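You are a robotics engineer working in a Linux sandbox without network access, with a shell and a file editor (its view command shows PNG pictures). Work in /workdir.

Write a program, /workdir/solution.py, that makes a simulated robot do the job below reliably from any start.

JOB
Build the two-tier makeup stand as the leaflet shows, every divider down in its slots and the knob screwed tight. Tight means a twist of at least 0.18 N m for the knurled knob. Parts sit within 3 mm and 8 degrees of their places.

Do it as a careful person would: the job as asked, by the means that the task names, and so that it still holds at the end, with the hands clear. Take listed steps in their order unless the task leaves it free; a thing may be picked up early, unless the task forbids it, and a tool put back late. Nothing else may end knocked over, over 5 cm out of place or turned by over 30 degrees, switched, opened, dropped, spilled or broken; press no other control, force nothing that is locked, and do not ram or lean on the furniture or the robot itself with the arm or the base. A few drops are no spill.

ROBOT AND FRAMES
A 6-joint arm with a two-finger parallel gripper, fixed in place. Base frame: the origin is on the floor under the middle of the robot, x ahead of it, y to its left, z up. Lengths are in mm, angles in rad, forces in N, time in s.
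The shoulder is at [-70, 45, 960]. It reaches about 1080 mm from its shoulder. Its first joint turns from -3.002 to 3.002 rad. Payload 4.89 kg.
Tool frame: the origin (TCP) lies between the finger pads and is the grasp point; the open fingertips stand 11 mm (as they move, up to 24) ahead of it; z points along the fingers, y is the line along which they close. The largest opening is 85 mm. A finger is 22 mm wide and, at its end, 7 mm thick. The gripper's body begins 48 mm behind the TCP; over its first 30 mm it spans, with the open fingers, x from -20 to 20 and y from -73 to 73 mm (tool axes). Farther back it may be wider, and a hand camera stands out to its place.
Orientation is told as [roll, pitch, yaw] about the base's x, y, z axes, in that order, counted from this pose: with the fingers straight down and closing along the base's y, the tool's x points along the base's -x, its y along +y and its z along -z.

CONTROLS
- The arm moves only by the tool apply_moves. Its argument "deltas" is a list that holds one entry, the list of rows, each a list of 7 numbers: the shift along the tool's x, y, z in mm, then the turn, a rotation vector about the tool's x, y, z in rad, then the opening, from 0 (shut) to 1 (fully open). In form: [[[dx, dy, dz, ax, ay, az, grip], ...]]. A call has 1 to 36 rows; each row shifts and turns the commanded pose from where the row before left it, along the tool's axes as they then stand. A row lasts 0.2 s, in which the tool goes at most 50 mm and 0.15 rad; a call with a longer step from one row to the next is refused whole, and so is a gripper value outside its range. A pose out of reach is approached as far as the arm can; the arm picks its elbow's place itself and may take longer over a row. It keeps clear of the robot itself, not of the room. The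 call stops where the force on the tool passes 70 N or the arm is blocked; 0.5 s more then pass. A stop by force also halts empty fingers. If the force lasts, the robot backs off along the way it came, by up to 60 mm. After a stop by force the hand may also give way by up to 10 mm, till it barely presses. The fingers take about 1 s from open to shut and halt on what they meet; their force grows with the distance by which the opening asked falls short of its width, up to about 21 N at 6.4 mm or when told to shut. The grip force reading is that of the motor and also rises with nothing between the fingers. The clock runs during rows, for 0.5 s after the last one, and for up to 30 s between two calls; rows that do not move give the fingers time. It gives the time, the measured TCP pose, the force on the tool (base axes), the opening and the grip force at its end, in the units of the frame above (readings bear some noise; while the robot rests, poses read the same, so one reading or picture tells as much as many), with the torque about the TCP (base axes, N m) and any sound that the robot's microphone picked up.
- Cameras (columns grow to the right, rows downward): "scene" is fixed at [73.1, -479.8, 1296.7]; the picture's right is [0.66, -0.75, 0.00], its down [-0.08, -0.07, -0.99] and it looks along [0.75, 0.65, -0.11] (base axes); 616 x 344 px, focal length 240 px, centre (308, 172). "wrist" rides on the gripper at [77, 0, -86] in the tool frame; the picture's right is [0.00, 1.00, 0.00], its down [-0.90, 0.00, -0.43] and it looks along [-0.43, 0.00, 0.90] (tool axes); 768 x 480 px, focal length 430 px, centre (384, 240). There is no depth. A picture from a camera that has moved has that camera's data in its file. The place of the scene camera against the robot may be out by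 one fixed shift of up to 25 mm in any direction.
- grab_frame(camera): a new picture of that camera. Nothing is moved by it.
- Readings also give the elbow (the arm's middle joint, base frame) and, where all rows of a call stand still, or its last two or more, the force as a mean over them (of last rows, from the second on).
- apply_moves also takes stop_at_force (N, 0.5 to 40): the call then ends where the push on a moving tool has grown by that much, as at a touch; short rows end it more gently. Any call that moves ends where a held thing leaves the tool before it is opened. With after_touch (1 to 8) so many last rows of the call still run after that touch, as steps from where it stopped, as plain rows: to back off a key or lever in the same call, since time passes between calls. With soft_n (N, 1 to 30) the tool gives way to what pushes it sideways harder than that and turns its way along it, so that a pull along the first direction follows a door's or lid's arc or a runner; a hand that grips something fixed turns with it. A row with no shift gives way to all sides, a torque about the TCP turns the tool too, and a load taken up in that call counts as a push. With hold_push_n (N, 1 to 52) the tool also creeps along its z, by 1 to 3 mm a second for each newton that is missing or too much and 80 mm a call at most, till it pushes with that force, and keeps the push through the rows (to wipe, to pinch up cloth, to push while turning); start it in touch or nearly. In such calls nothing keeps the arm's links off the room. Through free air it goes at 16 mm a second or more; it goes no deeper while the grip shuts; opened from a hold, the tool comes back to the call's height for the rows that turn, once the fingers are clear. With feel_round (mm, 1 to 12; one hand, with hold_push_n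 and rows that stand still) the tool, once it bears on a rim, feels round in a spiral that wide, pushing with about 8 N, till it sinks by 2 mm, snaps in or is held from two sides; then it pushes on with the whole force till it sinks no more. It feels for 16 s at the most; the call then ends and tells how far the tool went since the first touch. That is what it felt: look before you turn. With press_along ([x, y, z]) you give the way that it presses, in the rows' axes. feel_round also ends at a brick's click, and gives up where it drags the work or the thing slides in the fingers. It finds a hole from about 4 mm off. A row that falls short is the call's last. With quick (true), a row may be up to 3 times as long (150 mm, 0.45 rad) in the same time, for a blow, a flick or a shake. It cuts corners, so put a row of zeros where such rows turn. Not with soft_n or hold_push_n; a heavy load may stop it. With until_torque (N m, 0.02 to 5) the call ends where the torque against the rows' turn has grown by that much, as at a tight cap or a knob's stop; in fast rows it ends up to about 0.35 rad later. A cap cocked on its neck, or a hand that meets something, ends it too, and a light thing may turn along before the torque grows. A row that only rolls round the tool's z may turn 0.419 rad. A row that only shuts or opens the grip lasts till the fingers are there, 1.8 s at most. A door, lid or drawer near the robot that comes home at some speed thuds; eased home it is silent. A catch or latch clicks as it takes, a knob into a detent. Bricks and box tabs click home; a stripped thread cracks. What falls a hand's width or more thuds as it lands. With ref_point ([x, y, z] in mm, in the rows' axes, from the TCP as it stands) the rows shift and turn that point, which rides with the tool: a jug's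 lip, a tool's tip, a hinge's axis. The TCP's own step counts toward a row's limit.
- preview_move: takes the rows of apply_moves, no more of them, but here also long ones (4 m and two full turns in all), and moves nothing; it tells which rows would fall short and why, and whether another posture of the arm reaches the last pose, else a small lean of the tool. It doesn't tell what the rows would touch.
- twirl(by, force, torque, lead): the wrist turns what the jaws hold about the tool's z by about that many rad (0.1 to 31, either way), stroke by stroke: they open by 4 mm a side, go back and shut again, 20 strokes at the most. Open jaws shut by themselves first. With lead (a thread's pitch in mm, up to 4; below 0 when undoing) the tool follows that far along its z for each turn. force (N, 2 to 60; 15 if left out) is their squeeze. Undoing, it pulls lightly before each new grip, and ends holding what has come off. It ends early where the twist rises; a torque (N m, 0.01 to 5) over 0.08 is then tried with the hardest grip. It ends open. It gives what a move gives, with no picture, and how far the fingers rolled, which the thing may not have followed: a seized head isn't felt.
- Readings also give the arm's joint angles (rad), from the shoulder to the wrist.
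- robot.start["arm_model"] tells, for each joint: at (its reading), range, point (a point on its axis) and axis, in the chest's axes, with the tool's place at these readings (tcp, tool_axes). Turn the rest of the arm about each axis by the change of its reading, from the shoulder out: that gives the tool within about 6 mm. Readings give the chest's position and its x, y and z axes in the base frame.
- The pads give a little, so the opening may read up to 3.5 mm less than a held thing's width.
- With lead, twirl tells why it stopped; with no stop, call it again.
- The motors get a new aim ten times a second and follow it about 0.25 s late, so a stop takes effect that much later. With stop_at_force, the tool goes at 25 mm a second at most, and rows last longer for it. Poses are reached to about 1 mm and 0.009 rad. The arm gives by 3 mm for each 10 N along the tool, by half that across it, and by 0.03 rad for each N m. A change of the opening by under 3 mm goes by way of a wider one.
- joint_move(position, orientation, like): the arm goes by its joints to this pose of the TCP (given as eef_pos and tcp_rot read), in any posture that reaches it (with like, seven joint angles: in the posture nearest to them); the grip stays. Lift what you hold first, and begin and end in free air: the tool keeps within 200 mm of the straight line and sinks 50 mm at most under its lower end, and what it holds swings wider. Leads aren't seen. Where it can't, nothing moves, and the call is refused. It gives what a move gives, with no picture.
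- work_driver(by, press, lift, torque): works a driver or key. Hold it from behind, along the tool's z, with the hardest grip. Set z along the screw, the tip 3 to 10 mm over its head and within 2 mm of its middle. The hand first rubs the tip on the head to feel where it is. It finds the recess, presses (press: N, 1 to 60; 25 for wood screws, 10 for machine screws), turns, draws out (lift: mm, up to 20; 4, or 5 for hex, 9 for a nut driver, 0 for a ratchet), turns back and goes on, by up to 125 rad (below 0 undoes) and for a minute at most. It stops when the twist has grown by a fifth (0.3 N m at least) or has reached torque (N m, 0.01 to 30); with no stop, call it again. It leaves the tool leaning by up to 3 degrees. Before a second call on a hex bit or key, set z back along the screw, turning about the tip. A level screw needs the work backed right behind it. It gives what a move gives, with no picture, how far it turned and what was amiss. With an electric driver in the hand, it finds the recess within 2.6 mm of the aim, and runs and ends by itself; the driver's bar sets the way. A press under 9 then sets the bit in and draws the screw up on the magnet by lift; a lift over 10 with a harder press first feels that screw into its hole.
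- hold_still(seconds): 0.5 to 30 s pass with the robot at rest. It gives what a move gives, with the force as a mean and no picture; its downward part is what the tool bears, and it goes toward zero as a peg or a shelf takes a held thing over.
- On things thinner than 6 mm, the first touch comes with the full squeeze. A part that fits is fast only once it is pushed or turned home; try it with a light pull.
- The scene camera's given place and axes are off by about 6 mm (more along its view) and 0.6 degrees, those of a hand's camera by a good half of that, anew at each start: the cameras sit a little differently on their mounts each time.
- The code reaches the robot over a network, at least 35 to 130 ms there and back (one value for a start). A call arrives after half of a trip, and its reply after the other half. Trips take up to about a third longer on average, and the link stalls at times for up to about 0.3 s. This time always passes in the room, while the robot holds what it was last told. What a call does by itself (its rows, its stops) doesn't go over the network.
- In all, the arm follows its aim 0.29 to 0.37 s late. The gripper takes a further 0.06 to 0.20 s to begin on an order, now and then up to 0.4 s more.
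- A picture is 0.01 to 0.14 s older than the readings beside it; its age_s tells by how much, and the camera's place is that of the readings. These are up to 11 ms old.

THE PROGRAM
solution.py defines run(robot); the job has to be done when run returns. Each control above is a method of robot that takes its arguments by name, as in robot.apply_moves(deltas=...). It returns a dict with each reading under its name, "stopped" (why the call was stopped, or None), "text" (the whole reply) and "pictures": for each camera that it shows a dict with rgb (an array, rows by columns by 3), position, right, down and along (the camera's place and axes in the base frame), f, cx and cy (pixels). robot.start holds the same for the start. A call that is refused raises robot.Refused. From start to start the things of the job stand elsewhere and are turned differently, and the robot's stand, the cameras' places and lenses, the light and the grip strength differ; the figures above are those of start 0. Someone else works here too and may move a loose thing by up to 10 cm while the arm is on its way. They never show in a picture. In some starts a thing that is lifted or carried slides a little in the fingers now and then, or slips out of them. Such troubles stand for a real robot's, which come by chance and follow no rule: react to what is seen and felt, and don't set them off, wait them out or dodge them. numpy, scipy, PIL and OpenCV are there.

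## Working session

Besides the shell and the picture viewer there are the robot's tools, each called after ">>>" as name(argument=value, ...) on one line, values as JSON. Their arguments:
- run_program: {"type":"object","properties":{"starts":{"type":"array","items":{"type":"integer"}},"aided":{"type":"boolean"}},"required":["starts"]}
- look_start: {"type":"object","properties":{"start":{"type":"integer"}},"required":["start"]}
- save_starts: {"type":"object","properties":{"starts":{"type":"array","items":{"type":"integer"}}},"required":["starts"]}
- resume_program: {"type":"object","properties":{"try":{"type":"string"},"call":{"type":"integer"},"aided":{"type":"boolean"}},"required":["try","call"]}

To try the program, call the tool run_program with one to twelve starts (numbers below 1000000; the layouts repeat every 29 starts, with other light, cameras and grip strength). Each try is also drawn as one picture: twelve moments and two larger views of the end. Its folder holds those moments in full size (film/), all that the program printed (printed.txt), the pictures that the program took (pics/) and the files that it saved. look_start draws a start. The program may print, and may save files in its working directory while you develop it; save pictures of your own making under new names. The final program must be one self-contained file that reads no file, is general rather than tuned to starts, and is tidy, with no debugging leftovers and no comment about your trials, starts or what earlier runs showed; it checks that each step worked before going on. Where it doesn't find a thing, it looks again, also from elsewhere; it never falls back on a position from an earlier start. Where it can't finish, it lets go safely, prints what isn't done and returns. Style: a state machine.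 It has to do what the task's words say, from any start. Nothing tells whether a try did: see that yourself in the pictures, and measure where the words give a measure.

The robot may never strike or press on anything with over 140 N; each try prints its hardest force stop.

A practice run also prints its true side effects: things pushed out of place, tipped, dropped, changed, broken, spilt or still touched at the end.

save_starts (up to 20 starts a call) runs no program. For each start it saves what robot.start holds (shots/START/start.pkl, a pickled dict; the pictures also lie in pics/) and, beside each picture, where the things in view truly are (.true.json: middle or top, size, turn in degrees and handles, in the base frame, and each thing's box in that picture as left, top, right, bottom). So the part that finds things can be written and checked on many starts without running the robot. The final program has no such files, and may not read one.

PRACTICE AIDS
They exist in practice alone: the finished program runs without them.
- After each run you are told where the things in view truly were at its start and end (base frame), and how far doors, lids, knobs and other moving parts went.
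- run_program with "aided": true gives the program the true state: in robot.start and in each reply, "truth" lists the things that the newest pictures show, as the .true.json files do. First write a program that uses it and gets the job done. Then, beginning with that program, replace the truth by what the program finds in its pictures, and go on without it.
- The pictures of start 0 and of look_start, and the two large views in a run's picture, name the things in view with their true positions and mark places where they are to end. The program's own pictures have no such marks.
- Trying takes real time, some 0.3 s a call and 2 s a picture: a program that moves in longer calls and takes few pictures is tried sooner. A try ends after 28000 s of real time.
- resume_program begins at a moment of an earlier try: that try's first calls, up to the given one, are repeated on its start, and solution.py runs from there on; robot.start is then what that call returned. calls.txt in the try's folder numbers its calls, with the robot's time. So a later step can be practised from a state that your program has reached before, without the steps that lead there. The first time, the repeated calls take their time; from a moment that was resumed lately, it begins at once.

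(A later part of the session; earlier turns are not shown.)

View /workdir/tmp/scenes0.png

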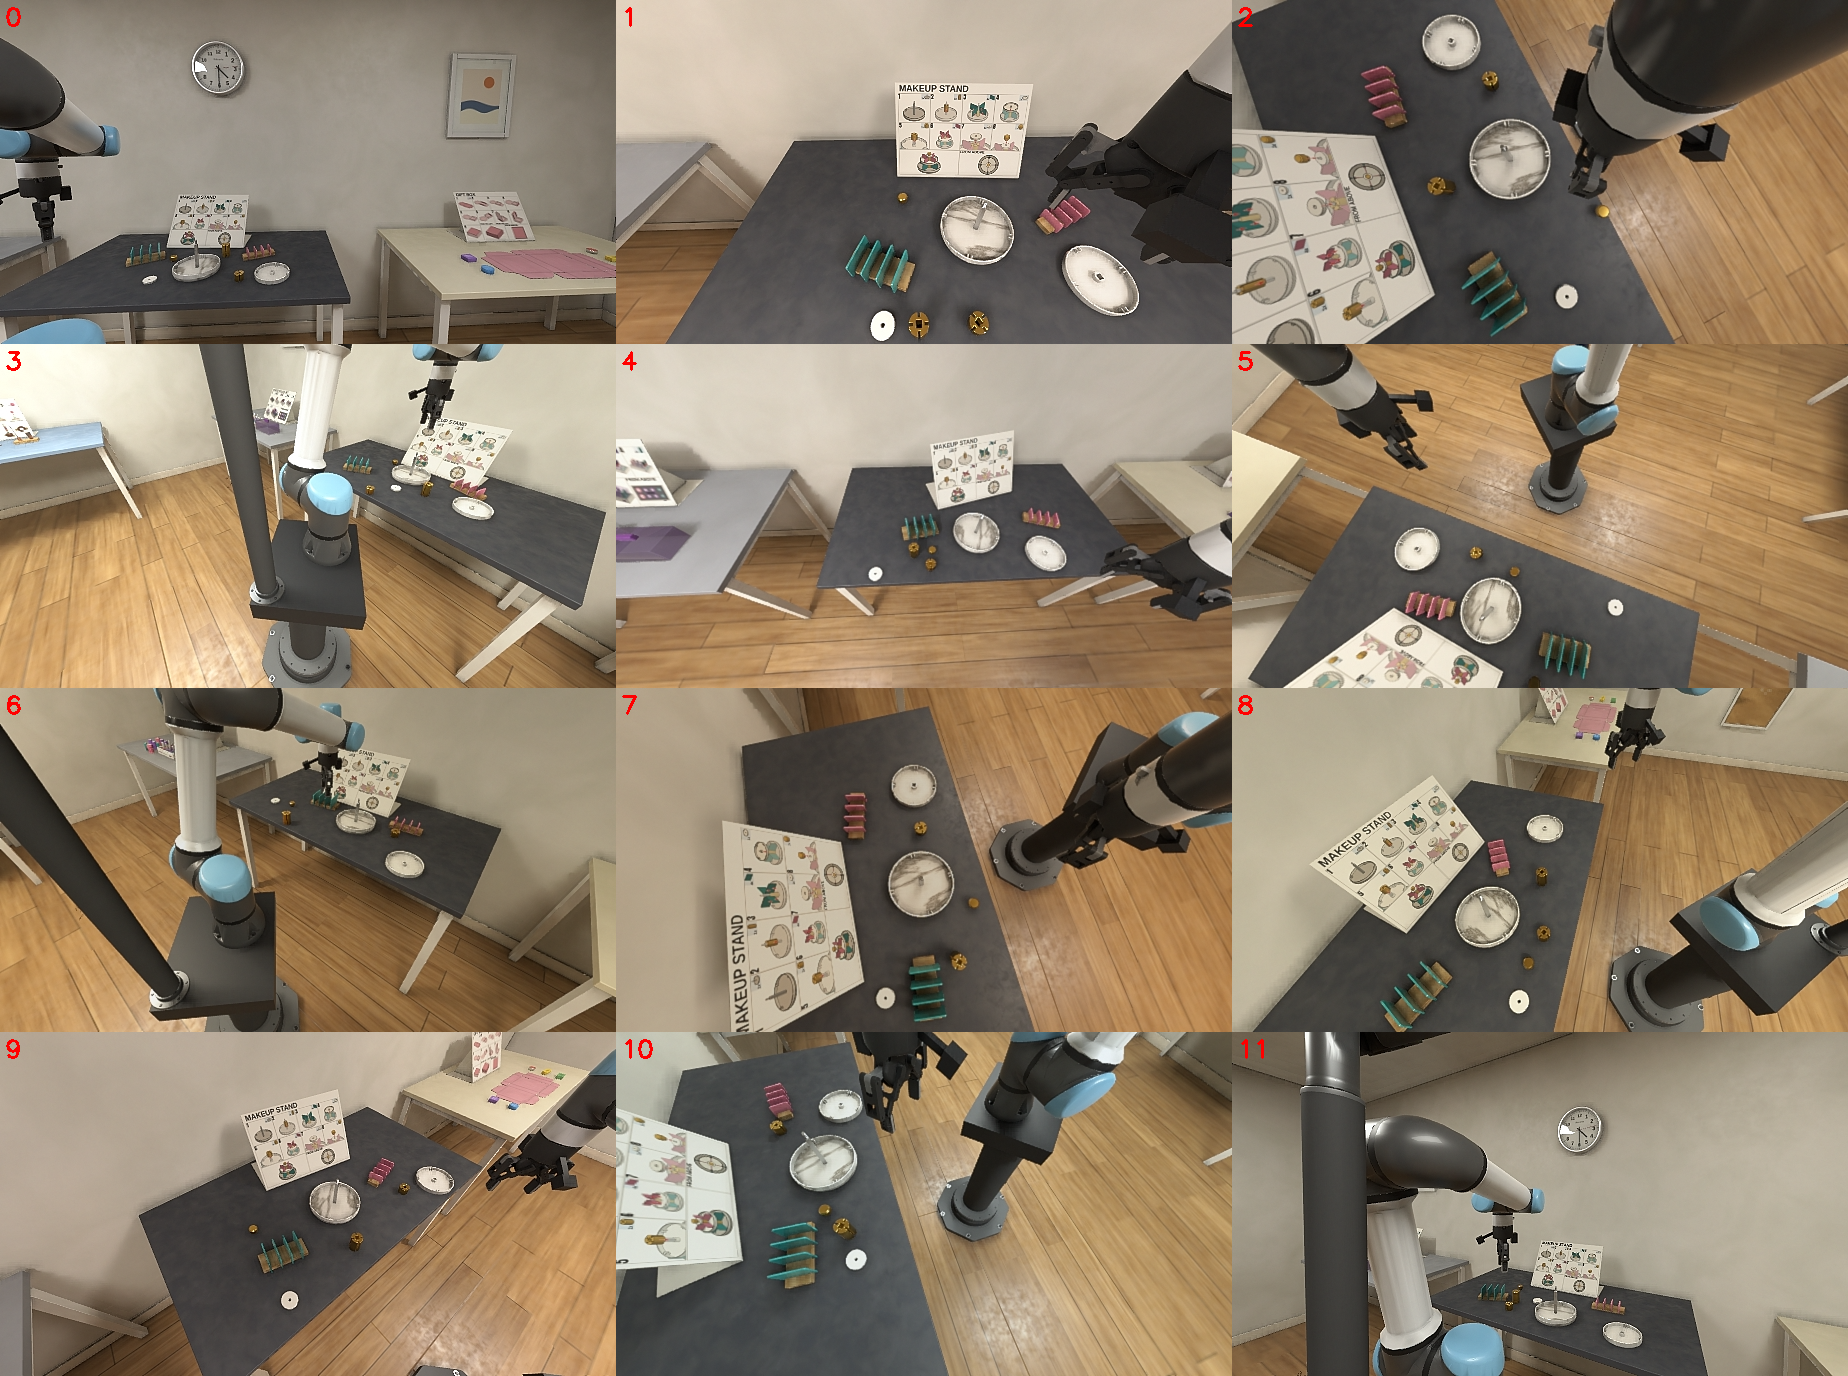

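View /workdir/tmp/wr.png

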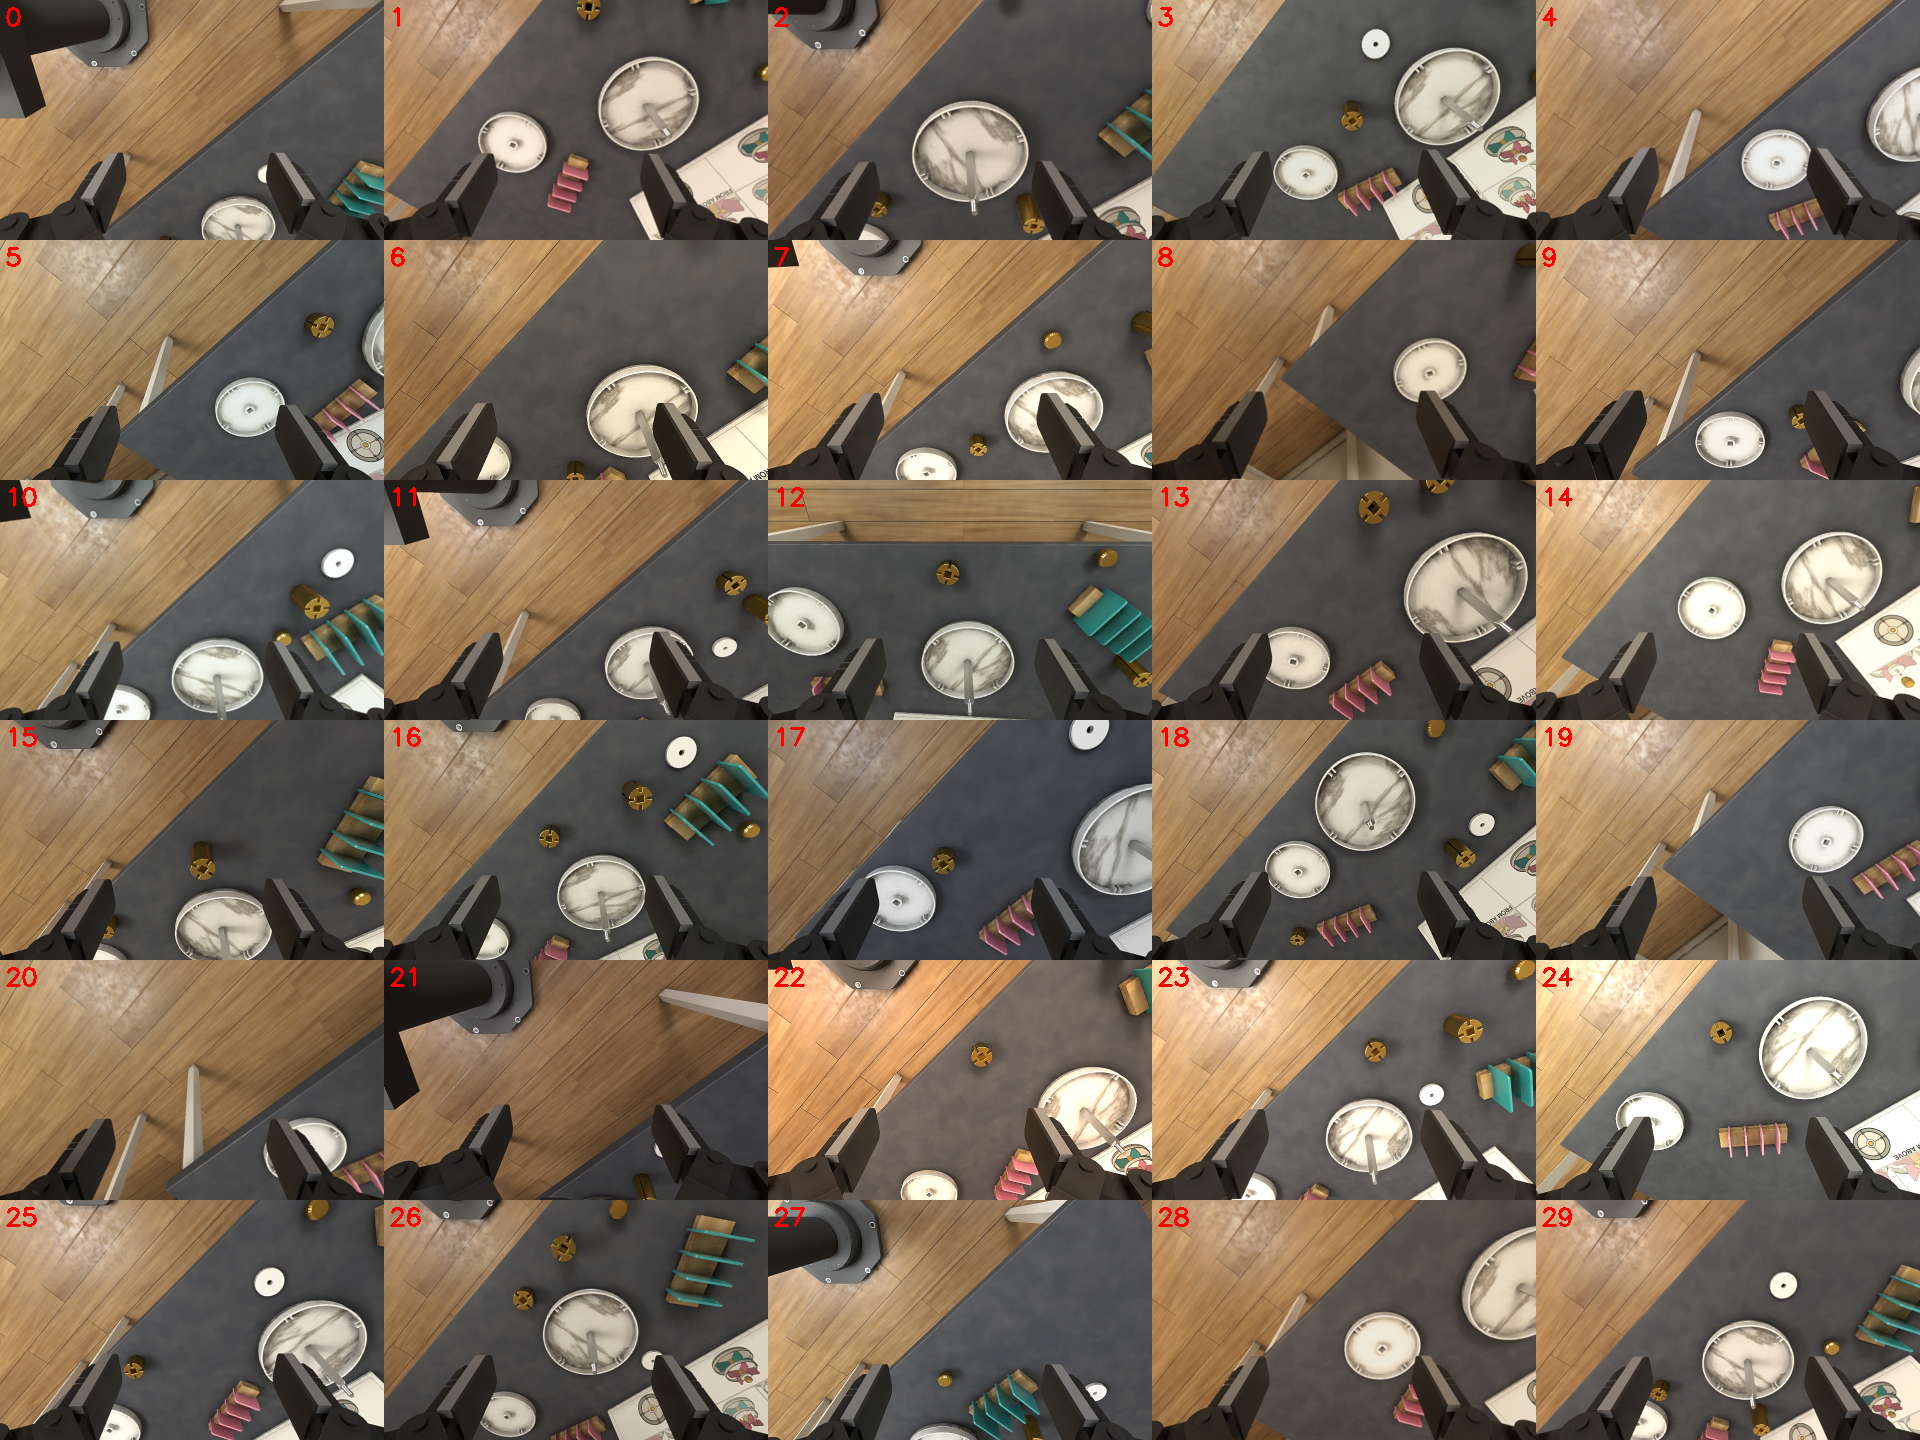

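```bash
cd /workdir; cat > tmp/tab.py <<'E'
import json,numpy as np
for s in range(40):
    T={}
    for c in('scene','wrist'):
        for t in json.load(open(f'shots/{s}/pics/000_{c}.true.json'))['things']:
            T[(t['name'],tuple(t['centre']))]=t
    print(s,' | '.join(f"{''.join(w[:2] for w in k[0].split())} {k[1][0]:.0f},{k[1][1]:.0f},{k[1][2]:.0f} {t['yaw']:.0f}" for k,t in T.items() if 'l divider' not in k[0] and 't divider' not in k[0]))
    if s in (1,2,7): print({(k[0],tuple(t['size']),tuple(t['foot_top_z'])) for k,t in T.items()})
E
python3 tmp/tab.py
```

```text
0 stba 505,565,811 -43 | tahu 667,600,771 -124 | shhu 589,362,755 60 | upti 705,288,749 123 | todi 337,628,744 -67 | knkn 468,740,752 74
1 stba 550,591,811 23 | tahu 284,552,771 136 | shhu 371,468,755 83 | upti 645,307,749 -33 | todi 236,610,744 -54 | knkn 479,813,752 -62 | diho 757,428,749 -22 | diho 305,704,749 -65
{('short hub', (38.0, 38.0, 30.0), (740.0, 770.0)), ('stand base', (196.0, 196.0, 142.0), (740.0, 882.0)), ('tall hub', (38.0, 38.0, 62.0), (740.0, 802.0)), ('upper tier', (152.0, 152.0, 18.0), (740.0, 758.0)), ('top disc', (50.0, 50.0, 9.0), (740.0, 749.0)), ('knurled knob', (30.0, 30.0, 25.0), (740.0, 765.0)), ('divider holder', (156.0, 44.0, 18.0), (740.0, 758.0)), ('divider holder', (156.0, 60.0, 18.0), (740.0, 758.0)), ('tall divider', (82.0, 4.0, 60.0), (746.0, 806.0)), ('short divider', (60.0, 4.0, 40.0), (746.0, 786.0))}
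2 stba 309,590,811 -64 | tahu 435,706,771 80 | shhu 427,413,755 -140 | upti 570,337,749 89 | todi 78,852,744 143 | knkn 58,639,752 119 | diho 236,885,749 -37
{('short hub', (38.0, 38.0, 30.0), (740.0, 770.0)), ('stand base', (196.0, 196.0, 142.0), (740.0, 882.0)), ('tall hub', (38.0, 38.0, 62.0), (740.0, 802.0)), ('upper tier', (152.0, 152.0, 18.0), (740.0, 758.0)), ('top disc', (50.0, 50.0, 9.0), (740.0, 749.0)), ('knurled knob', (30.0, 30.0, 25.0), (740.0, 765.0)), ('divider holder', (156.0, 60.0, 18.0), (740.0, 758.0)), ('tall divider', (82.0, 4.0, 60.0), (746.0, 806.0)), ('short divider', (60.0, 4.0, 40.0), (746.0, 786.0))}
3 stba 496,658,811 44 | tahu 520,474,771 -51 | shhu 255,464,755 153 | upti 684,367,749 46 | todi 392,517,744 -137 | knkn 449,837,752 -95
4 stba 545,634,811 -71 | tahu 291,766,771 173 | shhu 297,682,755 46 | upti 659,368,749 171 | todi 131,816,744 20 | knkn 349,719,752 116
5 stba 590,565,811 -46 | tahu 548,822,771 13 | shhu 575,373,755 165 | upti 768,270,749 -47 | todi 209,733,744 -148 | knkn 475,486,752 118
6 stba 564,616,811 42 | tahu 217,653,771 90 | shhu 728,498,755 -178 | upti 692,285,749 -68 | todi 157,897,744 -177 | diho 439,831,749 -35
7 stba 446,584,811 -43 | tahu 252,717,771 -85 | shhu 537,434,755 140 | upti 636,309,749 26 | todi 372,906,744 -150 | knkn 282,556,752 145
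{('short hub', (38.0, 38.0, 30.0), (740.0, 770.0)), ('stand base', (196.0, 196.0, 142.0), (740.0, 882.0)), ('tall hub', (38.0, 38.0, 62.0), (740.0, 802.0)), ('upper tier', (152.0, 152.0, 18.0), (740.0, 758.0)), ('top disc', (50.0, 50.0, 9.0), (740.0, 749.0)), ('knurled knob', (30.0, 30.0, 25.0), (740.0, 765.0)), ('tall divider', (82.0, 4.0, 60.0), (746.0, 806.0)), ('short divider', (60.0, 4.0, 40.0), (746.0, 786.0))}
8 stba 437,627,811 -77 | tahu 479,416,771 18 | shhu 305,502,755 110 | upti 706,280,749 113 | todi 182,639,744 -110 | knkn 251,577,752 -131
9 stba 648,616,811 78 | tahu 470,540,771 -76 | shhu 747,337,755 -49 | upti 821,197,749 88 | todi 270,732,744 -74 | knkn 492,899,752 134
10 stba 488,446,811 -29 | tahu 294,594,771 94 | shhu 720,404,755 7 | upti 603,215,749 8 | todi 235,644,744 120 | knkn 385,573,752 -66 | diho 369,696,749 -50
11 stba 444,559,811 49 | tahu 293,757,771 115 | shhu 246,690,755 -133 | upti 647,331,749 -43 | todi 406,732,744 -129
12 stba 728,-150,811 47 | tahu 734,198,771 -125 | shhu 527,-187,755 167 | upti 637,-481,749 132 | todi 854,129,744 112 | knkn 501,85,752 -74 | diho 624,129,749 -124
13 stba 504,551,811 124 | tahu 370,388,771 47 | shhu 334,479,755 -39 | upti 661,246,749 -18 | todi 385,719,744 -8 | knkn 165,726,752 8 | diho 740,386,749 -47 | diho 261,629,749 -19
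14 stba 507,668,811 -61 | tahu 139,900,771 132 | shhu 273,677,755 -175 | upti 580,421,749 -37 | todi 147,750,744 49 | knkn 26,801,752 140
15 stba 539,605,811 -50 | tahu 363,558,771 -31 | shhu 531,366,755 154 | upti 672,315,749 -63 | todi 170,878,744 -94 | knkn 457,865,752 149 | diho 316,822,749 -17
16 stba 571,528,811 18 | tahu 341,577,771 7 | shhu 428,420,755 -99 | upti 721,222,749 -136 | todi 275,653,744 65 | knkn 415,812,752 40 | diho 358,718,749 -38
17 stba 554,612,811 -94 | tahu 237,598,771 -63 | shhu 587,295,755 128 | upti 682,201,749 46 | todi 385,502,744 62 | knkn 88,802,752 164 | diho 732,432,749 -41
18 stba 468,462,811 45 | tahu 569,666,771 140 | shhu 839,294,755 -178 | upti 631,313,749 -54 | todi 516,716,744 -133 | knkn 331,580,752 -114
19 stba 487,643,811 30 | tahu 197,660,771 -102 | shhu 315,730,755 43 | upti 653,386,749 77 | todi 286,569,744 -38 | knkn 167,761,752 62
20 stba 662,631,811 137 | tahu 310,936,771 -106 | shhu 453,646,755 -51 | upti 778,336,749 -133 | todi 567,879,744 105 | knkn 415,685,752 135
21 stba 549,490,811 131 | tahu 395,579,771 -149 | shhu 706,379,755 -120 | upti 799,240,749 -129 | todi 294,619,744 -162
22 stba 427,673,811 68 | tahu 123,657,771 50 | shhu 304,449,755 -142 | upti 696,329,749 135 | todi 51,856,744 158 | knkn 123,930,752 -96
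23 stba 513,607,811 -128 | tahu 259,755,771 24 | shhu 304,609,755 -48 | upti 722,287,749 -126 | todi 408,739,744 -157 | knkn 168,841,752 133
24 stba 587,491,811 -132 | tahu 541,722,771 169 | shhu 550,321,755 28 | upti 760,158,749 -62 | todi 365,916,744 160 | knkn 382,529,752 116 | diho 796,393,749 -84
25 stba 502,697,811 -140 | tahu 155,768,771 -174 | shhu 548,352,755 100 | upti 742,267,749 -43 | todi 374,604,744 30 | knkn 260,652,752 -98 | diho 676,563,749 -26
26 stba 430,566,811 -44 | tahu 253,516,771 58 | shhu 351,436,755 40 | upti 682,356,749 -64 | todi 506,715,744 113 | knkn 195,605,752 159 | diho 287,760,749 -9
27 stba 478,567,811 56 | tahu 377,779,771 130 | shhu 647,496,755 154 | upti 622,292,749 133 | todi 280,916,744 -165 | knkn 232,577,752 -175 | diho 294,705,749 -43
28 stba 450,621,811 58 | tahu 277,691,771 -130 | shhu 175,651,755 -170 | upti 578,390,749 47 | todi 208,901,744 11 | knkn 277,559,752 -6 | diho 704,480,749 -20
29 stba 505,565,811 -43 | tahu 667,600,771 -124 | shhu 589,362,755 60 | upti 705,288,749 123 | todi 337,628,744 -67 | knkn 468,741,752 74
30 stba 550,591,811 23 | tahu 284,552,771 136 | shhu 371,468,755 83 | upti 645,307,749 -33 | todi 236,610,744 -54 | knkn 479,813,752 -62 | diho 305,704,749 -65
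31 stba 309,590,811 -64 | tahu 435,706,771 80 | shhu 427,413,755 -140 | upti 570,337,749 89 | todi 78,852,744 143 | knkn 58,639,752 119
32 stba 496,658,811 44 | tahu 520,474,771 -51 | shhu 255,464,755 153 | upti 684,367,749 46 | todi 392,517,744 -137 | knkn 449,837,752 -95 | diho 212,727,749 -15
33 stba 545,634,811 -71 | tahu 291,766,771 173 | shhu 297,682,755 46 | upti 659,368,749 171 | todi 131,816,744 20 | knkn 349,719,752 116 | diho 389,824,749 -35
34 stba 590,565,811 -46 | tahu 548,822,771 13 | shhu 575,373,755 165 | upti 768,270,749 -47 | todi 209,733,744 -148 | knkn 475,486,752 118
35 stba 564,616,811 42 | tahu 217,653,771 90 | shhu 728,498,755 -178 | upti 692,285,749 -68 | todi 157,897,744 -177 | knkn 251,833,752 -35
36 stba 446,585,811 -43 | tahu 252,717,771 -85 | shhu 537,434,755 140 | upti 636,309,749 26 | todi 372,906,744 -150 | knkn 281,556,752 145
37 stba 438,627,811 -77 | tahu 479,415,771 18 | shhu 305,501,755 110 | upti 706,280,749 113 | todi 183,639,744 -110 | knkn 251,577,752 -132
38 stba 648,616,811 78 | tahu 470,540,771 -76 | shhu 747,337,755 -49 | upti 821,197,749 88 | todi 270,732,744 -74 | knkn 492,899,752 134
39 stba 488,446,811 -29 | tahu 294,594,771 94 | shhu 720,405,755 7 | upti 603,215,749 8 | todi 235,645,744 120 | knkn 385,574,752 -66
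```

```bash
cd /workdir; cat > tmp/lf.py <<'E'
import pickle,numpy as np
d=pickle.load(open('shots/1/start.pkl','rb'));p=d['pictures']['scene']
def hit(p,u,v,z):
    r=p['along']+p['right']*(u-p['cx'])/p['f']+p['down']*(v-p['cy'])/p['f']
    return p['position']+r*(z-p['position'][2])/r[2]
a,b=hit(p,281,178,740),hit(p,404,177,740);print(a,b,np.linalg.norm(a-b))
for z in (900,950,1000,1050):
  c,e=hit(p,279,83,z),hit(p,418,84,z);print(c,e,np.linalg.norm(c-e))
print(hit(p,177,141,740),hit(p,440,137,740))
E
python3 tmp/lf.py
cat > solution.py <<'E'
import numpy as np, pickle, os
from scipy.spatial.transform import Rotation as Rot
R0=np.diag([-1.,1,-1])
CAM=np.array([77.,0,-86]); CAL=np.array([-0.431,0,0.9024])
def Rof(rpy): return Rot.from_euler('xyz',rpy).as_matrix()@R0
def rpy(R): return Rot.from_matrix(R@R0.T).as_euler('xyz')
class A:
    def __init__(s,robot):
        s.r=robot; s.last=robot.start; s.g=1.0; s.n=0
    def pose(s): return np.array(s.last['eef_pos'],float),Rof(s.last['tcp_rot'])
    def go(s,p,R,g=None,**kw):
        if g is not None: s.g=g
        p0,Rc=s.pose()
        rv=Rot.from_matrix(Rc.T@R).as_rotvec()
        n=int(max(1,np.ceil(np.linalg.norm(p-p0)/45),np.ceil(np.linalg.norm(rv)/0.14)))
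        rows=[]
        for i in range(n):
            Ri=Rc@Rot.from_rotvec(rv*i/n).as_matrix()
            rows.append(list(Ri.T@(p-p0)/n)+list(rv/n)+[s.g])
        rows.append([0]*6+[s.g])
        s.last=s.r.apply_moves(deltas=[[[float(x) for x in r] for r in rows]],**kw)
        print('go',np.round(p,1),np.round(rpy(R),3),'->',s.last['eef_pos'],s.last['tcp_rot'],s.last['stopped'],s.last['joint angles'],list(s.last['pictures']))
    def snap(s,name):
        r=s.r.grab_frame(camera='wrist')
        if s.n==0: print(r['text'],list(r))
        s.n+=1
        pickle.dump(r,open(name+'.pkl','wb'))
def look(target,dist,az,el):
    """camera looks along azimuth az, down by el"""
    tilt=np.pi/2-el-np.arcsin(0.431)
    R=Rof([0,-tilt,az])
    al=R@CAL
    return np.array(target)-al*dist-R@CAM,R
def run(robot):
    a=A(robot)
    print(list(robot.start), robot.start.get('truth'))
    az=np.radians(43)
    a.go(np.array([450,480,1075.]),Rof([0,0,az]))
    print(a.last['text'])
    c=np.array([720,770,880.]); side=np.array([-np.sin(az),np.cos(az),0])
    a.go(*look(c+[0,0,30],380,az,np.radians(25))); a.snap('l0')
    for k,(sd,h) in enumerate([(90,95),(-90,95),(-90,20),(90,20),(0,-30)]):
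        a.go(*look(c+side*sd+[0,0,h],250,az,np.radians(25 if h>0 else 35))); a.snap('l%d'%(k+1))
E
```

```text
[511.55079898 908.52839644 740.        ] [812.56163798 599.88897727 740.        ] 431.1215794421599
[ 777.370337   1201.58007772  900.        ] [1174.32775308  771.67184506  900.        ] 585.1463737359022
[ 705.55969633 1110.57609391  950.        ] [1049.93997122  737.60934902  950.        ] 507.6435427775044
[ 633.74905567 1019.57211011 1000.        ] [ 925.55218935  703.54685299 1000.        ] 430.14071181910674
[ 561.93841501  928.56812631 1050.        ] [ 801.16440749  669.48435695 1050.        ] 352.6378808607092
[ 347.5956531  1378.09751206  740.        ] [1133.96850839  593.47130367  740.        ]
```

```bash
cd /workdir; python3 - <<'E'
s=open('solution.py').read()
i=s.index("    c=np.array([720")
s=s[:i]+'''    c=np.array([721,808,870.]); side=np.array([-np.sin(az),np.cos(az),0]); up=np.array([118,107,260.])/305
    a.go(*look(c+up*20,380,az,np.radians(35))); a.snap('l0')
    for k,(sd,h) in enumerate([(110,80),(-110,80),(-110,10),(110,10),(0,-70)]):
        a.go(*look(c+side*sd+up*h,230,az,np.radians(38 if h>0 else 48))); a.snap('l%d'%(k+1))
    a.go(np.array([450,480,1075.]),Rof([0,0,az]))
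    T={'base':(550,591,790,260),'tahu':(284,552,800,170),'shhu':(371,468,770,170),'upti':(645,307,750,190),'todi':(236,610,749,170),'knob':(479,813,760,170),'sd':(757,428,770,190),'td':(305,704,790,190)}
    for k,(x,y,z,d) in T.items():
        for j,el in enumerate((64,90)):
            p,R=look((x,y,z),d,az,np.radians(el))
            p0,Rc=a.pose()
            if j==0:
                a.go(np.array([p0[0],p0[1],max(980,p0[2])]),Rc)
                a.go(np.array([p[0],p[1],980]),R)
            a.go(p,R); a.snap(k+str(j))
'''
open('solution.py','w').write(s)
E
```

```text
(no output)
```

>>> run_program(starts=[1], aided=true)

```text
start 1: the program ran to its end; ended at 72 s after 62 calls; force stops 0; side effects: none; picture: runs/004_start1/film.png
truly, at the start (base frame, mm): stand base middle [550.0, 591.0, 811.0], turned 23.0 degrees; tall hub middle [284.0, 552.0, 771.0], turned 136.0 degrees; short hub middle [371.0, 468.0, 755.0], turned 83.0 degrees; upper tier middle [645.0, 307.0, 749.0], turned -33.0 degrees; tall divider middle [283.0, 753.0, 776.0], turned 25.0 degrees; tall divider middle [298.0, 720.0, 776.0], turned 25.0 degrees; tall divider middle [313.0, 687.0, 776.0], turned 25.0 degrees; tall divider middle [328.0, 655.0, 776.0], turned 25.0 degrees; short divider middle [707.0, 448.0, 766.0], turned 68.0 degrees; short divider middle [741.0, 435.0, 766.0], turned 68.0 degrees; short divider middle [774.0, 422.0, 766.0], turned 68.0 degrees; short divider middle [808.0, 409.0, 766.0], turned 68.0 degrees; top disc middle [236.0, 610.0, 744.0], turned -54.0 degrees; knurled knob middle [479.0, 813.0, 752.0], turned -62.0 degrees; divider holder middle [757.0, 428.0, 749.0], turned -22.0 degrees; divider holder middle [305.0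, 704.0, 749.0], turned -65.0 degrees
truly, at the end (base frame, mm): stand base middle [550.0, 591.0, 811.0], turned 23.0 degrees; tall hub middle [284.0, 552.0, 771.0], turned 136.0 degrees; short hub middle [371.0, 468.0, 755.0], turned 83.0 degrees; tall divider middle [283.0, 753.0, 776.0], turned 25.0 degrees; tall divider middle [298.0, 720.0, 776.0], turned 25.0 degrees; tall divider middle [313.0, 687.0, 776.0], turned 25.0 degrees; tall divider middle [328.0, 655.0, 776.0], turned 25.0 degrees; top disc middle [236.0, 610.0, 744.0], turned -54.0 degrees; divider holder middle [305.0, 704.0, 749.0], turned -65.0 degrees; leaflet middle [747.0, 809.0, 873.0], turned -48.0 degrees
.    0.446 0.75 ] -> [669.0, 327.3, 829.8] [-0.004, 0.438, 0.745] None [0.356, 0.867, 0.0, 1.086, 1.545, 1.735, -0.356] []
go [669.  327.3 980. ] [-0.004  0.438  0.745] -> [668.7, 327.1, 980.3] [-0.004, 0.436, 0.745] None [0.356, 0.77, 0.0, 0.867, 1.23, 1.735, -0.356] []
go [238.3 612.2 980. ] [ 0.    -0.008  0.75 ] -> [237.6, 611.2, 981.8] [-0.002, 0.0, 0.749] None [1.077, 0.37, 0.0, 1.546, 1.916, 1.573, 0.328] []
go [238.3 612.2 816.4] [ 0.    -0.008  0.75 ] -> [239.4, 614.3, 816.5] [0.006, -0.011, 0.756] None [1.075, 0.571, 0.0, 1.726, 2.309, 1.569, 0.318] []
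go [259.7 632.1 808.2] [0.    0.446 0.75 ] -> [259.9, 631.5, 808.2] [-0.003, 0.443, 0.747] None [1.019, 0.806, 0.0, 1.258, 1.634, 1.459, 0.246] []
go [259.9 631.5 980. ] [-0.003  0.443  0.747] -> [260.0, 631.9, 980.0] [-0.002, 0.445, 0.747] None [1.018, 0.67, 0.0, 1.035, 1.274, 1.457, 0.246] []
go [481.3 815.2 980. ] [ 0.    -0.008  0.75 ] -> [436.3, 776.1, 979.3] [0.004, 0.085, 0.749] None [0.958, 1.223, 0.0, 0.024, 1.166, 1.55, 0.209] []
go [481.3 815.2 827.4] [ 0.    -0.008  0.75 ] -> [481.7, 815.4, 828.3] [-0.002, -0.007, 0.749] None [0.948, 1.358, 0.0, 0.162, 1.525, 1.574, 0.201] []
go [502.7 835.1 819.2] [0.    0.446 0.75 ] -> [482.2, 816.2, 828.1] [-0.002, 0.0, 0.749] None [0.948, 1.419, 0.0, 0.035, 1.454, 1.573, 0.199] []
go [482.2 816.2 980. ] [-0.002  0.     0.749] -> [481.9, 814.2, 846.4] [-0.002, -0.002, 0.749] None [0.946, 1.403, 0.0, 0.021, 1.424, 1.573, 0.199] []
go [752.9 424.2 980. ] [ 0.    -0.008  0.75 ] -> [752.0, 423.5, 979.5] [0.002, -0.003, 0.749] None [0.382, 0.813, 0.0, 0.838, 1.653, 1.567, -0.367] []
go [752.9 424.2 855.4] [ 0.    -0.008  0.75 ] -> [754.4, 425.3, 854.6] [0.002, -0.012, 0.749] None [0.382, 0.892, 0.0, 1.019, 1.923, 1.566, -0.367] []
go [780.7 450.1 849.2] [0.    0.446 0.75 ] -> [771.9, 442.4, 850.3] [-0.006, 0.3, 0.752] None [0.424, 1.346, 0.0, 0.086, 1.147, 1.672, -0.314] []
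go [771.9 442.4 980. ] [-0.006  0.3    0.752] -> [770.3, 441.2, 862.7] [-0.005, 0.302, 0.753] None [0.424, 1.36, 0.0, 0.024, 1.1, 1.672, -0.316] []
go [300.9 700.2 980. ] [ 0.    -0.008  0.75 ] -> [300.6, 699.1, 979.8] [-0.002, -0.009, 0.751] None [1.058, 0.609, 0.0, 1.187, 1.805, 1.574, 0.309] []
go [300.9 700.2 875.4] [ 0.    -0.008  0.75 ] -> [300.0, 699.9, 875.6] [0.0, -0.009, 0.751] None [1.059, 0.695, 0.0, 1.323, 2.026, 1.574, 0.309] []
go [328.7 726.1 869.2] [0.    0.446 0.75 ] -> [328.5, 726.8, 868.9] [-0.002, 0.443, 0.75] None [1.009, 1.089, 0.0, 0.553, 1.21, 1.463, 0.234] []
```

```bash
cd /workdir; ls -R runs/004_start1 | head -120; head -c 5000 runs/004_start1/printed.txt; head -30 runs/004_start1/calls.txt
```

```text
runs/004_start1:
base0.pkl
base1.pkl
calls.txt
film
film.png
knob0.pkl
knob1.pkl
l0.pkl
l1.pkl
l2.pkl
l3.pkl
l4.pkl
l5.pkl
pics
printed.txt
sd0.pkl
sd1.pkl
shhu0.pkl
shhu1.pkl
solution.py
tahu0.pkl
tahu1.pkl
td0.pkl
td1.pkl
todi0.pkl
todi1.pkl
upti0.pkl
upti1.pkl

runs/004_start1/film:
00_0s.png
01_6s.png
02_11s.png
03_22s.png
04_28s.png
05_33s.png
06_39s.png
07_44s.png
08_49s.png
09_62s.png
10_69s.png
11_72s.png

runs/004_start1/pics:
000_scene.json
000_scene.png
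000_wrist.json
000_wrist.png
003_wrist.json
003_wrist.png
006_wrist.json
006_wrist.png
008_wrist.json
008_wrist.png
010_wrist.json
010_wrist.png
013_wrist.json
013_wrist.png
015_wrist.json
015_wrist.png
021_wrist.json
021_wrist.png
023_wrist.json
023_wrist.png
028_wrist.json
028_wrist.png
031_wrist.json
031_wrist.png
035_wrist.json
035_wrist.png
038_wrist.json
038_wrist.png
043_wrist.json
043_wrist.png
045_wrist.json
045_wrist.png
050_wrist.json
050_wrist.png
053_wrist.json
053_wrist.png
058_wrist.json
058_wrist.png
060_wrist.json
060_wrist.png
065_wrist.json
065_wrist.png
067_wrist.json
067_wrist.png
072_wrist.json
072_wrist.png
074_wrist.json
074_wrist.png
['stopped', 'text', 'clock', 'eef_pos', 'tcp_rot', 'ft_force', 'moment', 'opening', 'grasp_force', 'joint angles', 'elbow', 'chest position', 'chest axes', 'truth', 'pictures', 'arm_model'] [{'name': 'stand base', 'centre': [550.0, 591.0, 811.0], 'size': [196.0, 196.0, 142.0], 'yaw': 23.0, 'tilt': 0, 'foot_top_z': [740.0, 882.0]}, {'name': 'tall hub', 'centre': [284.0, 552.0, 771.0], 'size': [38.0, 38.0, 62.0], 'yaw': 136.0, 'tilt': 0, 'foot_top_z': [740.0, 802.0]}, {'name': 'short hub', 'centre': [371.0, 468.0, 755.0], 'size': [38.0, 38.0, 30.0], 'yaw': 83.0, 'tilt': 0, 'foot_top_z': [740.0, 770.0]}, {'name': 'upper tier', 'centre': [645.0, 307.0, 749.0], 'size': [152.0, 152.0, 18.0], 'yaw': -33.0, 'tilt': 0, 'foot_top_z': [740.0, 758.0]}, {'name': 'tall divider', 'centre': [283.0, 753.0, 776.0], 'size': [82.0, 4.0, 60.0], 'yaw': 25.0, 'tilt': 0, 'foot_top_z': [746.0, 806.0]}, {'name': 'tall divider', 'centre': [298.0, 720.0, 776.0], 'size': [82.0, 4.0, 60.0], 'yaw': 25.0, 'tilt': 0, 'foot_top_z': [746.0, 806.0]}, {'name': 'tall divider', 'centre': [313.0, 687.0, 776.0], 'size': [82.0, 4.0, 60.0], 'yaw': 25.0, 'tilt':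 0, 'foot_top_z': [746.0, 806.0]}, {'name': 'tall divider', 'centre': [328.0, 655.0, 776.0], 'size': [82.0, 4.0, 60.0], 'yaw': 25.0, 'tilt': 0, 'foot_top_z': [746.0, 806.0]}, {'name': 'short divider', 'centre': [707.0, 448.0, 766.0], 'size': [60.0, 4.0, 40.0], 'yaw': 68.0, 'tilt': 0, 'foot_top_z': [746.0, 786.0]}, {'name': 'short divider', 'centre': [741.0, 435.0, 766.0], 'size': [60.0, 4.0, 40.0], 'yaw': 68.0, 'tilt': 0, 'foot_top_z': [746.0, 786.0]}, {'name': 'short divider', 'centre': [774.0, 422.0, 766.0], 'size': [60.0, 4.0, 40.0], 'yaw': 68.0, 'tilt': 0, 'foot_top_z': [746.0, 786.0]}, {'name': 'short divider', 'centre': [808.0, 409.0, 766.0], 'size': [60.0, 4.0, 40.0], 'yaw': 68.0, 'tilt': 0, 'foot_top_z': [746.0, 786.0]}, {'name': 'top disc', 'centre': [236.0, 610.0, 744.0], 'size': [50.0, 50.0, 9.0], 'yaw': -54.0, 'tilt': 0, 'foot_top_z': [740.0, 749.0]}, {'name': 'knurled knob', 'centre': [479.0, 813.0, 752.0], 'size': [30.0, 30.0, 25.0], 'yaw': -62.0, 'tilt': 0, 'foot_top_z': [740.0, 765.0]}, {'name': 'divider holder', 'centre': [757.0, 428.0, 749.0], 'size': [156.0, 44.0, 18.0], 'yaw': -22.0, 'tilt': 0, 'foot_top_z': [740.0, 758.0]}, {'name': 'divider holder', 'centre': [305.0, 704.0, 749.0], 'size': [156.0, 60.0, 18.0], 'yaw': -65.0, 'tilt': 0, 'foot_top_z': [740.0, 758.0]}]
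go [ 450.  480. 1075.] [0.   0.   0.75] -> [449.7, 480.0, 1075.5] [-0.003, 0.002, 0.754] None [0.672, 0.274, 0.0, 1.428, 1.702, 1.574, -0.082] []
clock: 2.1
eef_pos: [449.7, 480.0, 1075.5]
tcp_rot: [-0.003, 0.002, 0.754]
ft_force: [0.7, -0.4, 0.7]
moment: [-0.03, -0.02, -0.03]
opening: 85.2
grasp_force: 0.1
joint angles: [0.672, 0.274, 0.0, 1.428, 1.702, 1.574, -0.082]
elbow: [145.9, 76.3, 1368.4]
joints allow a turn about the tool's z of: [3.142, -2.967]
chest position: [-0.0, 0.1, 960.3]
chest axes: [[1.0, 0.0, 0.0], [0.0, 1.0, 0.0], [0.0, 0.0, 1.0]]
go [ 581.   677.3 1068. ] [ 0.    -0.514  0.75 ] -> [582.0, 677.1, 1068.8] [-0.002, -0.513, 0.751] None [0.757, 0.637, 0.0, 1.115, 2.267, 1.576, 0.005] []
taken ['stopped', 'text', 'taken', 'truth', 'pictures']
go [ 622.8  866.1 1037.1] [ 0.    -0.462  0.75 ] -> [611.6, 815.3, 1045.1] [0.005, -0.48, 0.747] None [0.85, 1.243, 0.0, 0.024, 1.745, 1.613, 0.093] []
go [ 772.9  705.2 1037.1] [ 0.    -0.462  0.75 ] -> [699.0, 753.1, 1040.5] [0.007, -0.48, 0.746] None [0.728, 1.232, 0.0, 0.059, 1.77, 1.557, -0.016] []
go [745.8 680.6 977.5] [ 0.    -0.462  0.75 ] -> [745.5, 680.6, 977.1] [-0.005, -0.462, 0.75] None [0.63, 1.042, 0.0, 0.593, 2.094, 1.524, -0.108] []
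go [595.7 841.5 977.5] [ 0.    -0.462  0.75 ] -> [595.3, 841.3, 979.1] [0.004, -0.461, 0.754] None [0.881, 1.288, 0.0, 0.093, 1.838, 1.625, 0.115] []
go [653.2 745.5 920.6] [-0.    -0.287  0.75 ] -> [652.4, 745.5, 920.5] [0.0, -0.288, 0.752] None [0.759, 1.143, 0.0, 0.459, 1.89, 1.573, 0.007] []
go [ 450.  480. 1075.] [0.   0.   0.75] -> [451.0, 481.0, 1077.1] [-0.002, -0.002, 0.751] None [0.672, 0.278, 0.0, 1.421, 1.7, 1.573, -0.079] []
go [ 451.   481.  1077.1] [-0.002 -0.002  0.751] -> [451.0, 481.1, 1077.0] [-0.001, 0.002, 0.751] None [0.672, 0.279, 0.0, 1.419, 1.696, 1.573, -0.079] []
go [523.5 566.3 980. ] [ 0.    -0.008  0.75 ] -> [522.8, 565.8, 978.7] [-0.002, -0.005, 0.75] None [0.702, 0.59, 0.0, 1.218, 1.815, 1.573, -0.049] []
go [523.5 566.3 938.3] [ 0.    -0.008  0.75 ] -> [523.6, 565.5, 938.4] [-0.002, -0.01, 0.75] None [0.7, 0.616, 0.0, 1.288, 1.915, 1.573, -0.051] []
go [573.7 613.1 939.2] [0.    0.446 0.75 ] -> [568.8, 607.7, 938.8] [0.004, 0.386, 0.752] None [0.709, 1.243, 0.0, 0.059, 0.916, 1.585, -0.04] []
go [568.8 607.7 980. ] [0.004 0.386 0.752] -> [567.1, 605.9, 948.1] [0.004, 0.387, 0.752] None [0.709, 1.25, 0.0, 0.019, 0.883, 1.585, -0.04] []
go [286.3 554.2 980. ] [ 0.    -0.008  0.75 ] -> [285.4, 555.4, 981.1] [-0.002, -0.011, 0.747] None [0.962, 0.283, 0.0, 1.67, 1.962, 1.574, 0.2131 2.1 s apply_moves
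2 4.2 s apply_moves
3 4.3 s grab_frame
4 6.1 s apply_moves
5 6.1 s grab_frame
6 7.4 s apply_moves
7 7.5 s grab_frame
8 9.0 s apply_moves
9 9.1 s grab_frame
10 11.1 s apply_moves
11 11.2 s grab_frame
12 12.7 s apply_moves
13 12.8 s grab_frame
14 15.6 s apply_moves
15 16.7 s apply_moves
16 18.4 s apply_moves
17 19.5 s apply_moves
18 19.5 s grab_frame
19 21.2 s apply_moves
20 21.3 s grab_frame
21 22.2 s apply_moves
22 24.8 s apply_moves
23 26.3 s apply_moves
24 26.3 s grab_frame
25 28.1 s apply_moves
26 28.1 s grab_frame
27 29.6 s apply_moves
28 31.3 s apply_moves
29 33.0 s apply_moves
30 33.1 s grab_frame
```

View /workdir/runs/004_start1/film.png

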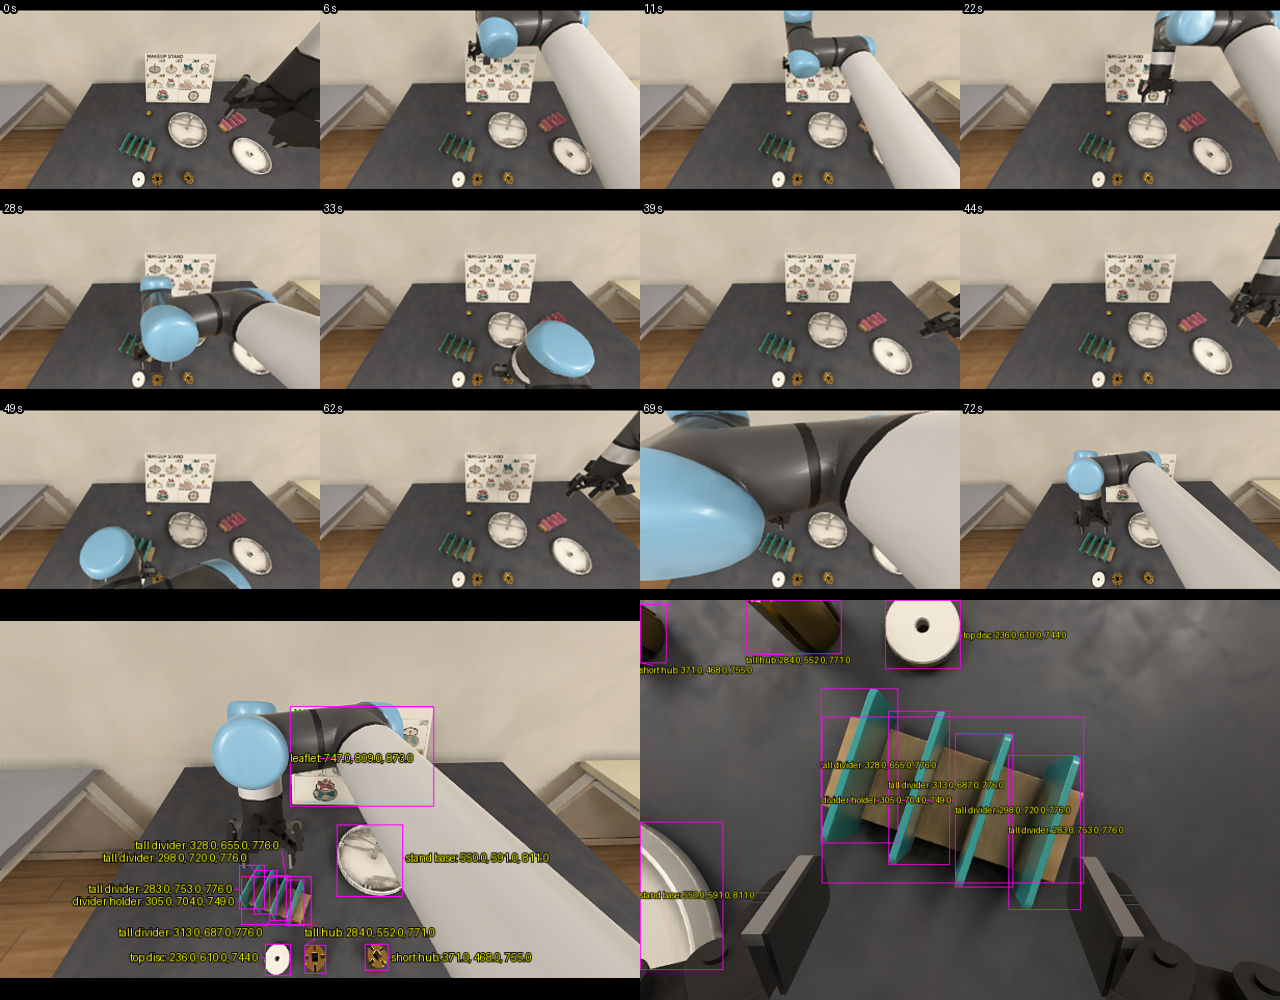

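```bash
cd /workdir; cat > tmp/m2.py <<'E'
import pickle,numpy as np,cv2,sys
from PIL import Image
def L(n): return pickle.load(open(f'runs/004_start1/{n}.pkl','rb'))['pictures']['wrist']['rgb']
Image.fromarray(cv2.resize(L('l0')[::-1,::-1],None,fx=2,fy=2,interpolation=cv2.INTER_CUBIC)).save('tmp/l0.png')
Image.fromarray(np.vstack([np.hstack([L(a)[::-1,::-1] for a in r]) for r in (('l1','l2'),('l4','l3'),('l5','l0'))])).save('tmp/l1.png')
Image.fromarray(np.vstack([np.hstack([L(a+j) for j in '01']) for a in ('base','tahu','shhu')])).save('tmp/p1.png')
Image.fromarray(np.vstack([np.hstack([L(a+j) for j in '01']) for a in ('upti','todi','knob')])).save('tmp/p2.png')
Image.fromarray(np.vstack([np.hstack([L(a+j) for j in '01']) for a in ('sd','td')])).save('tmp/p3.png')
E
python3 tmp/m2.py
```

```text
(no output)
```

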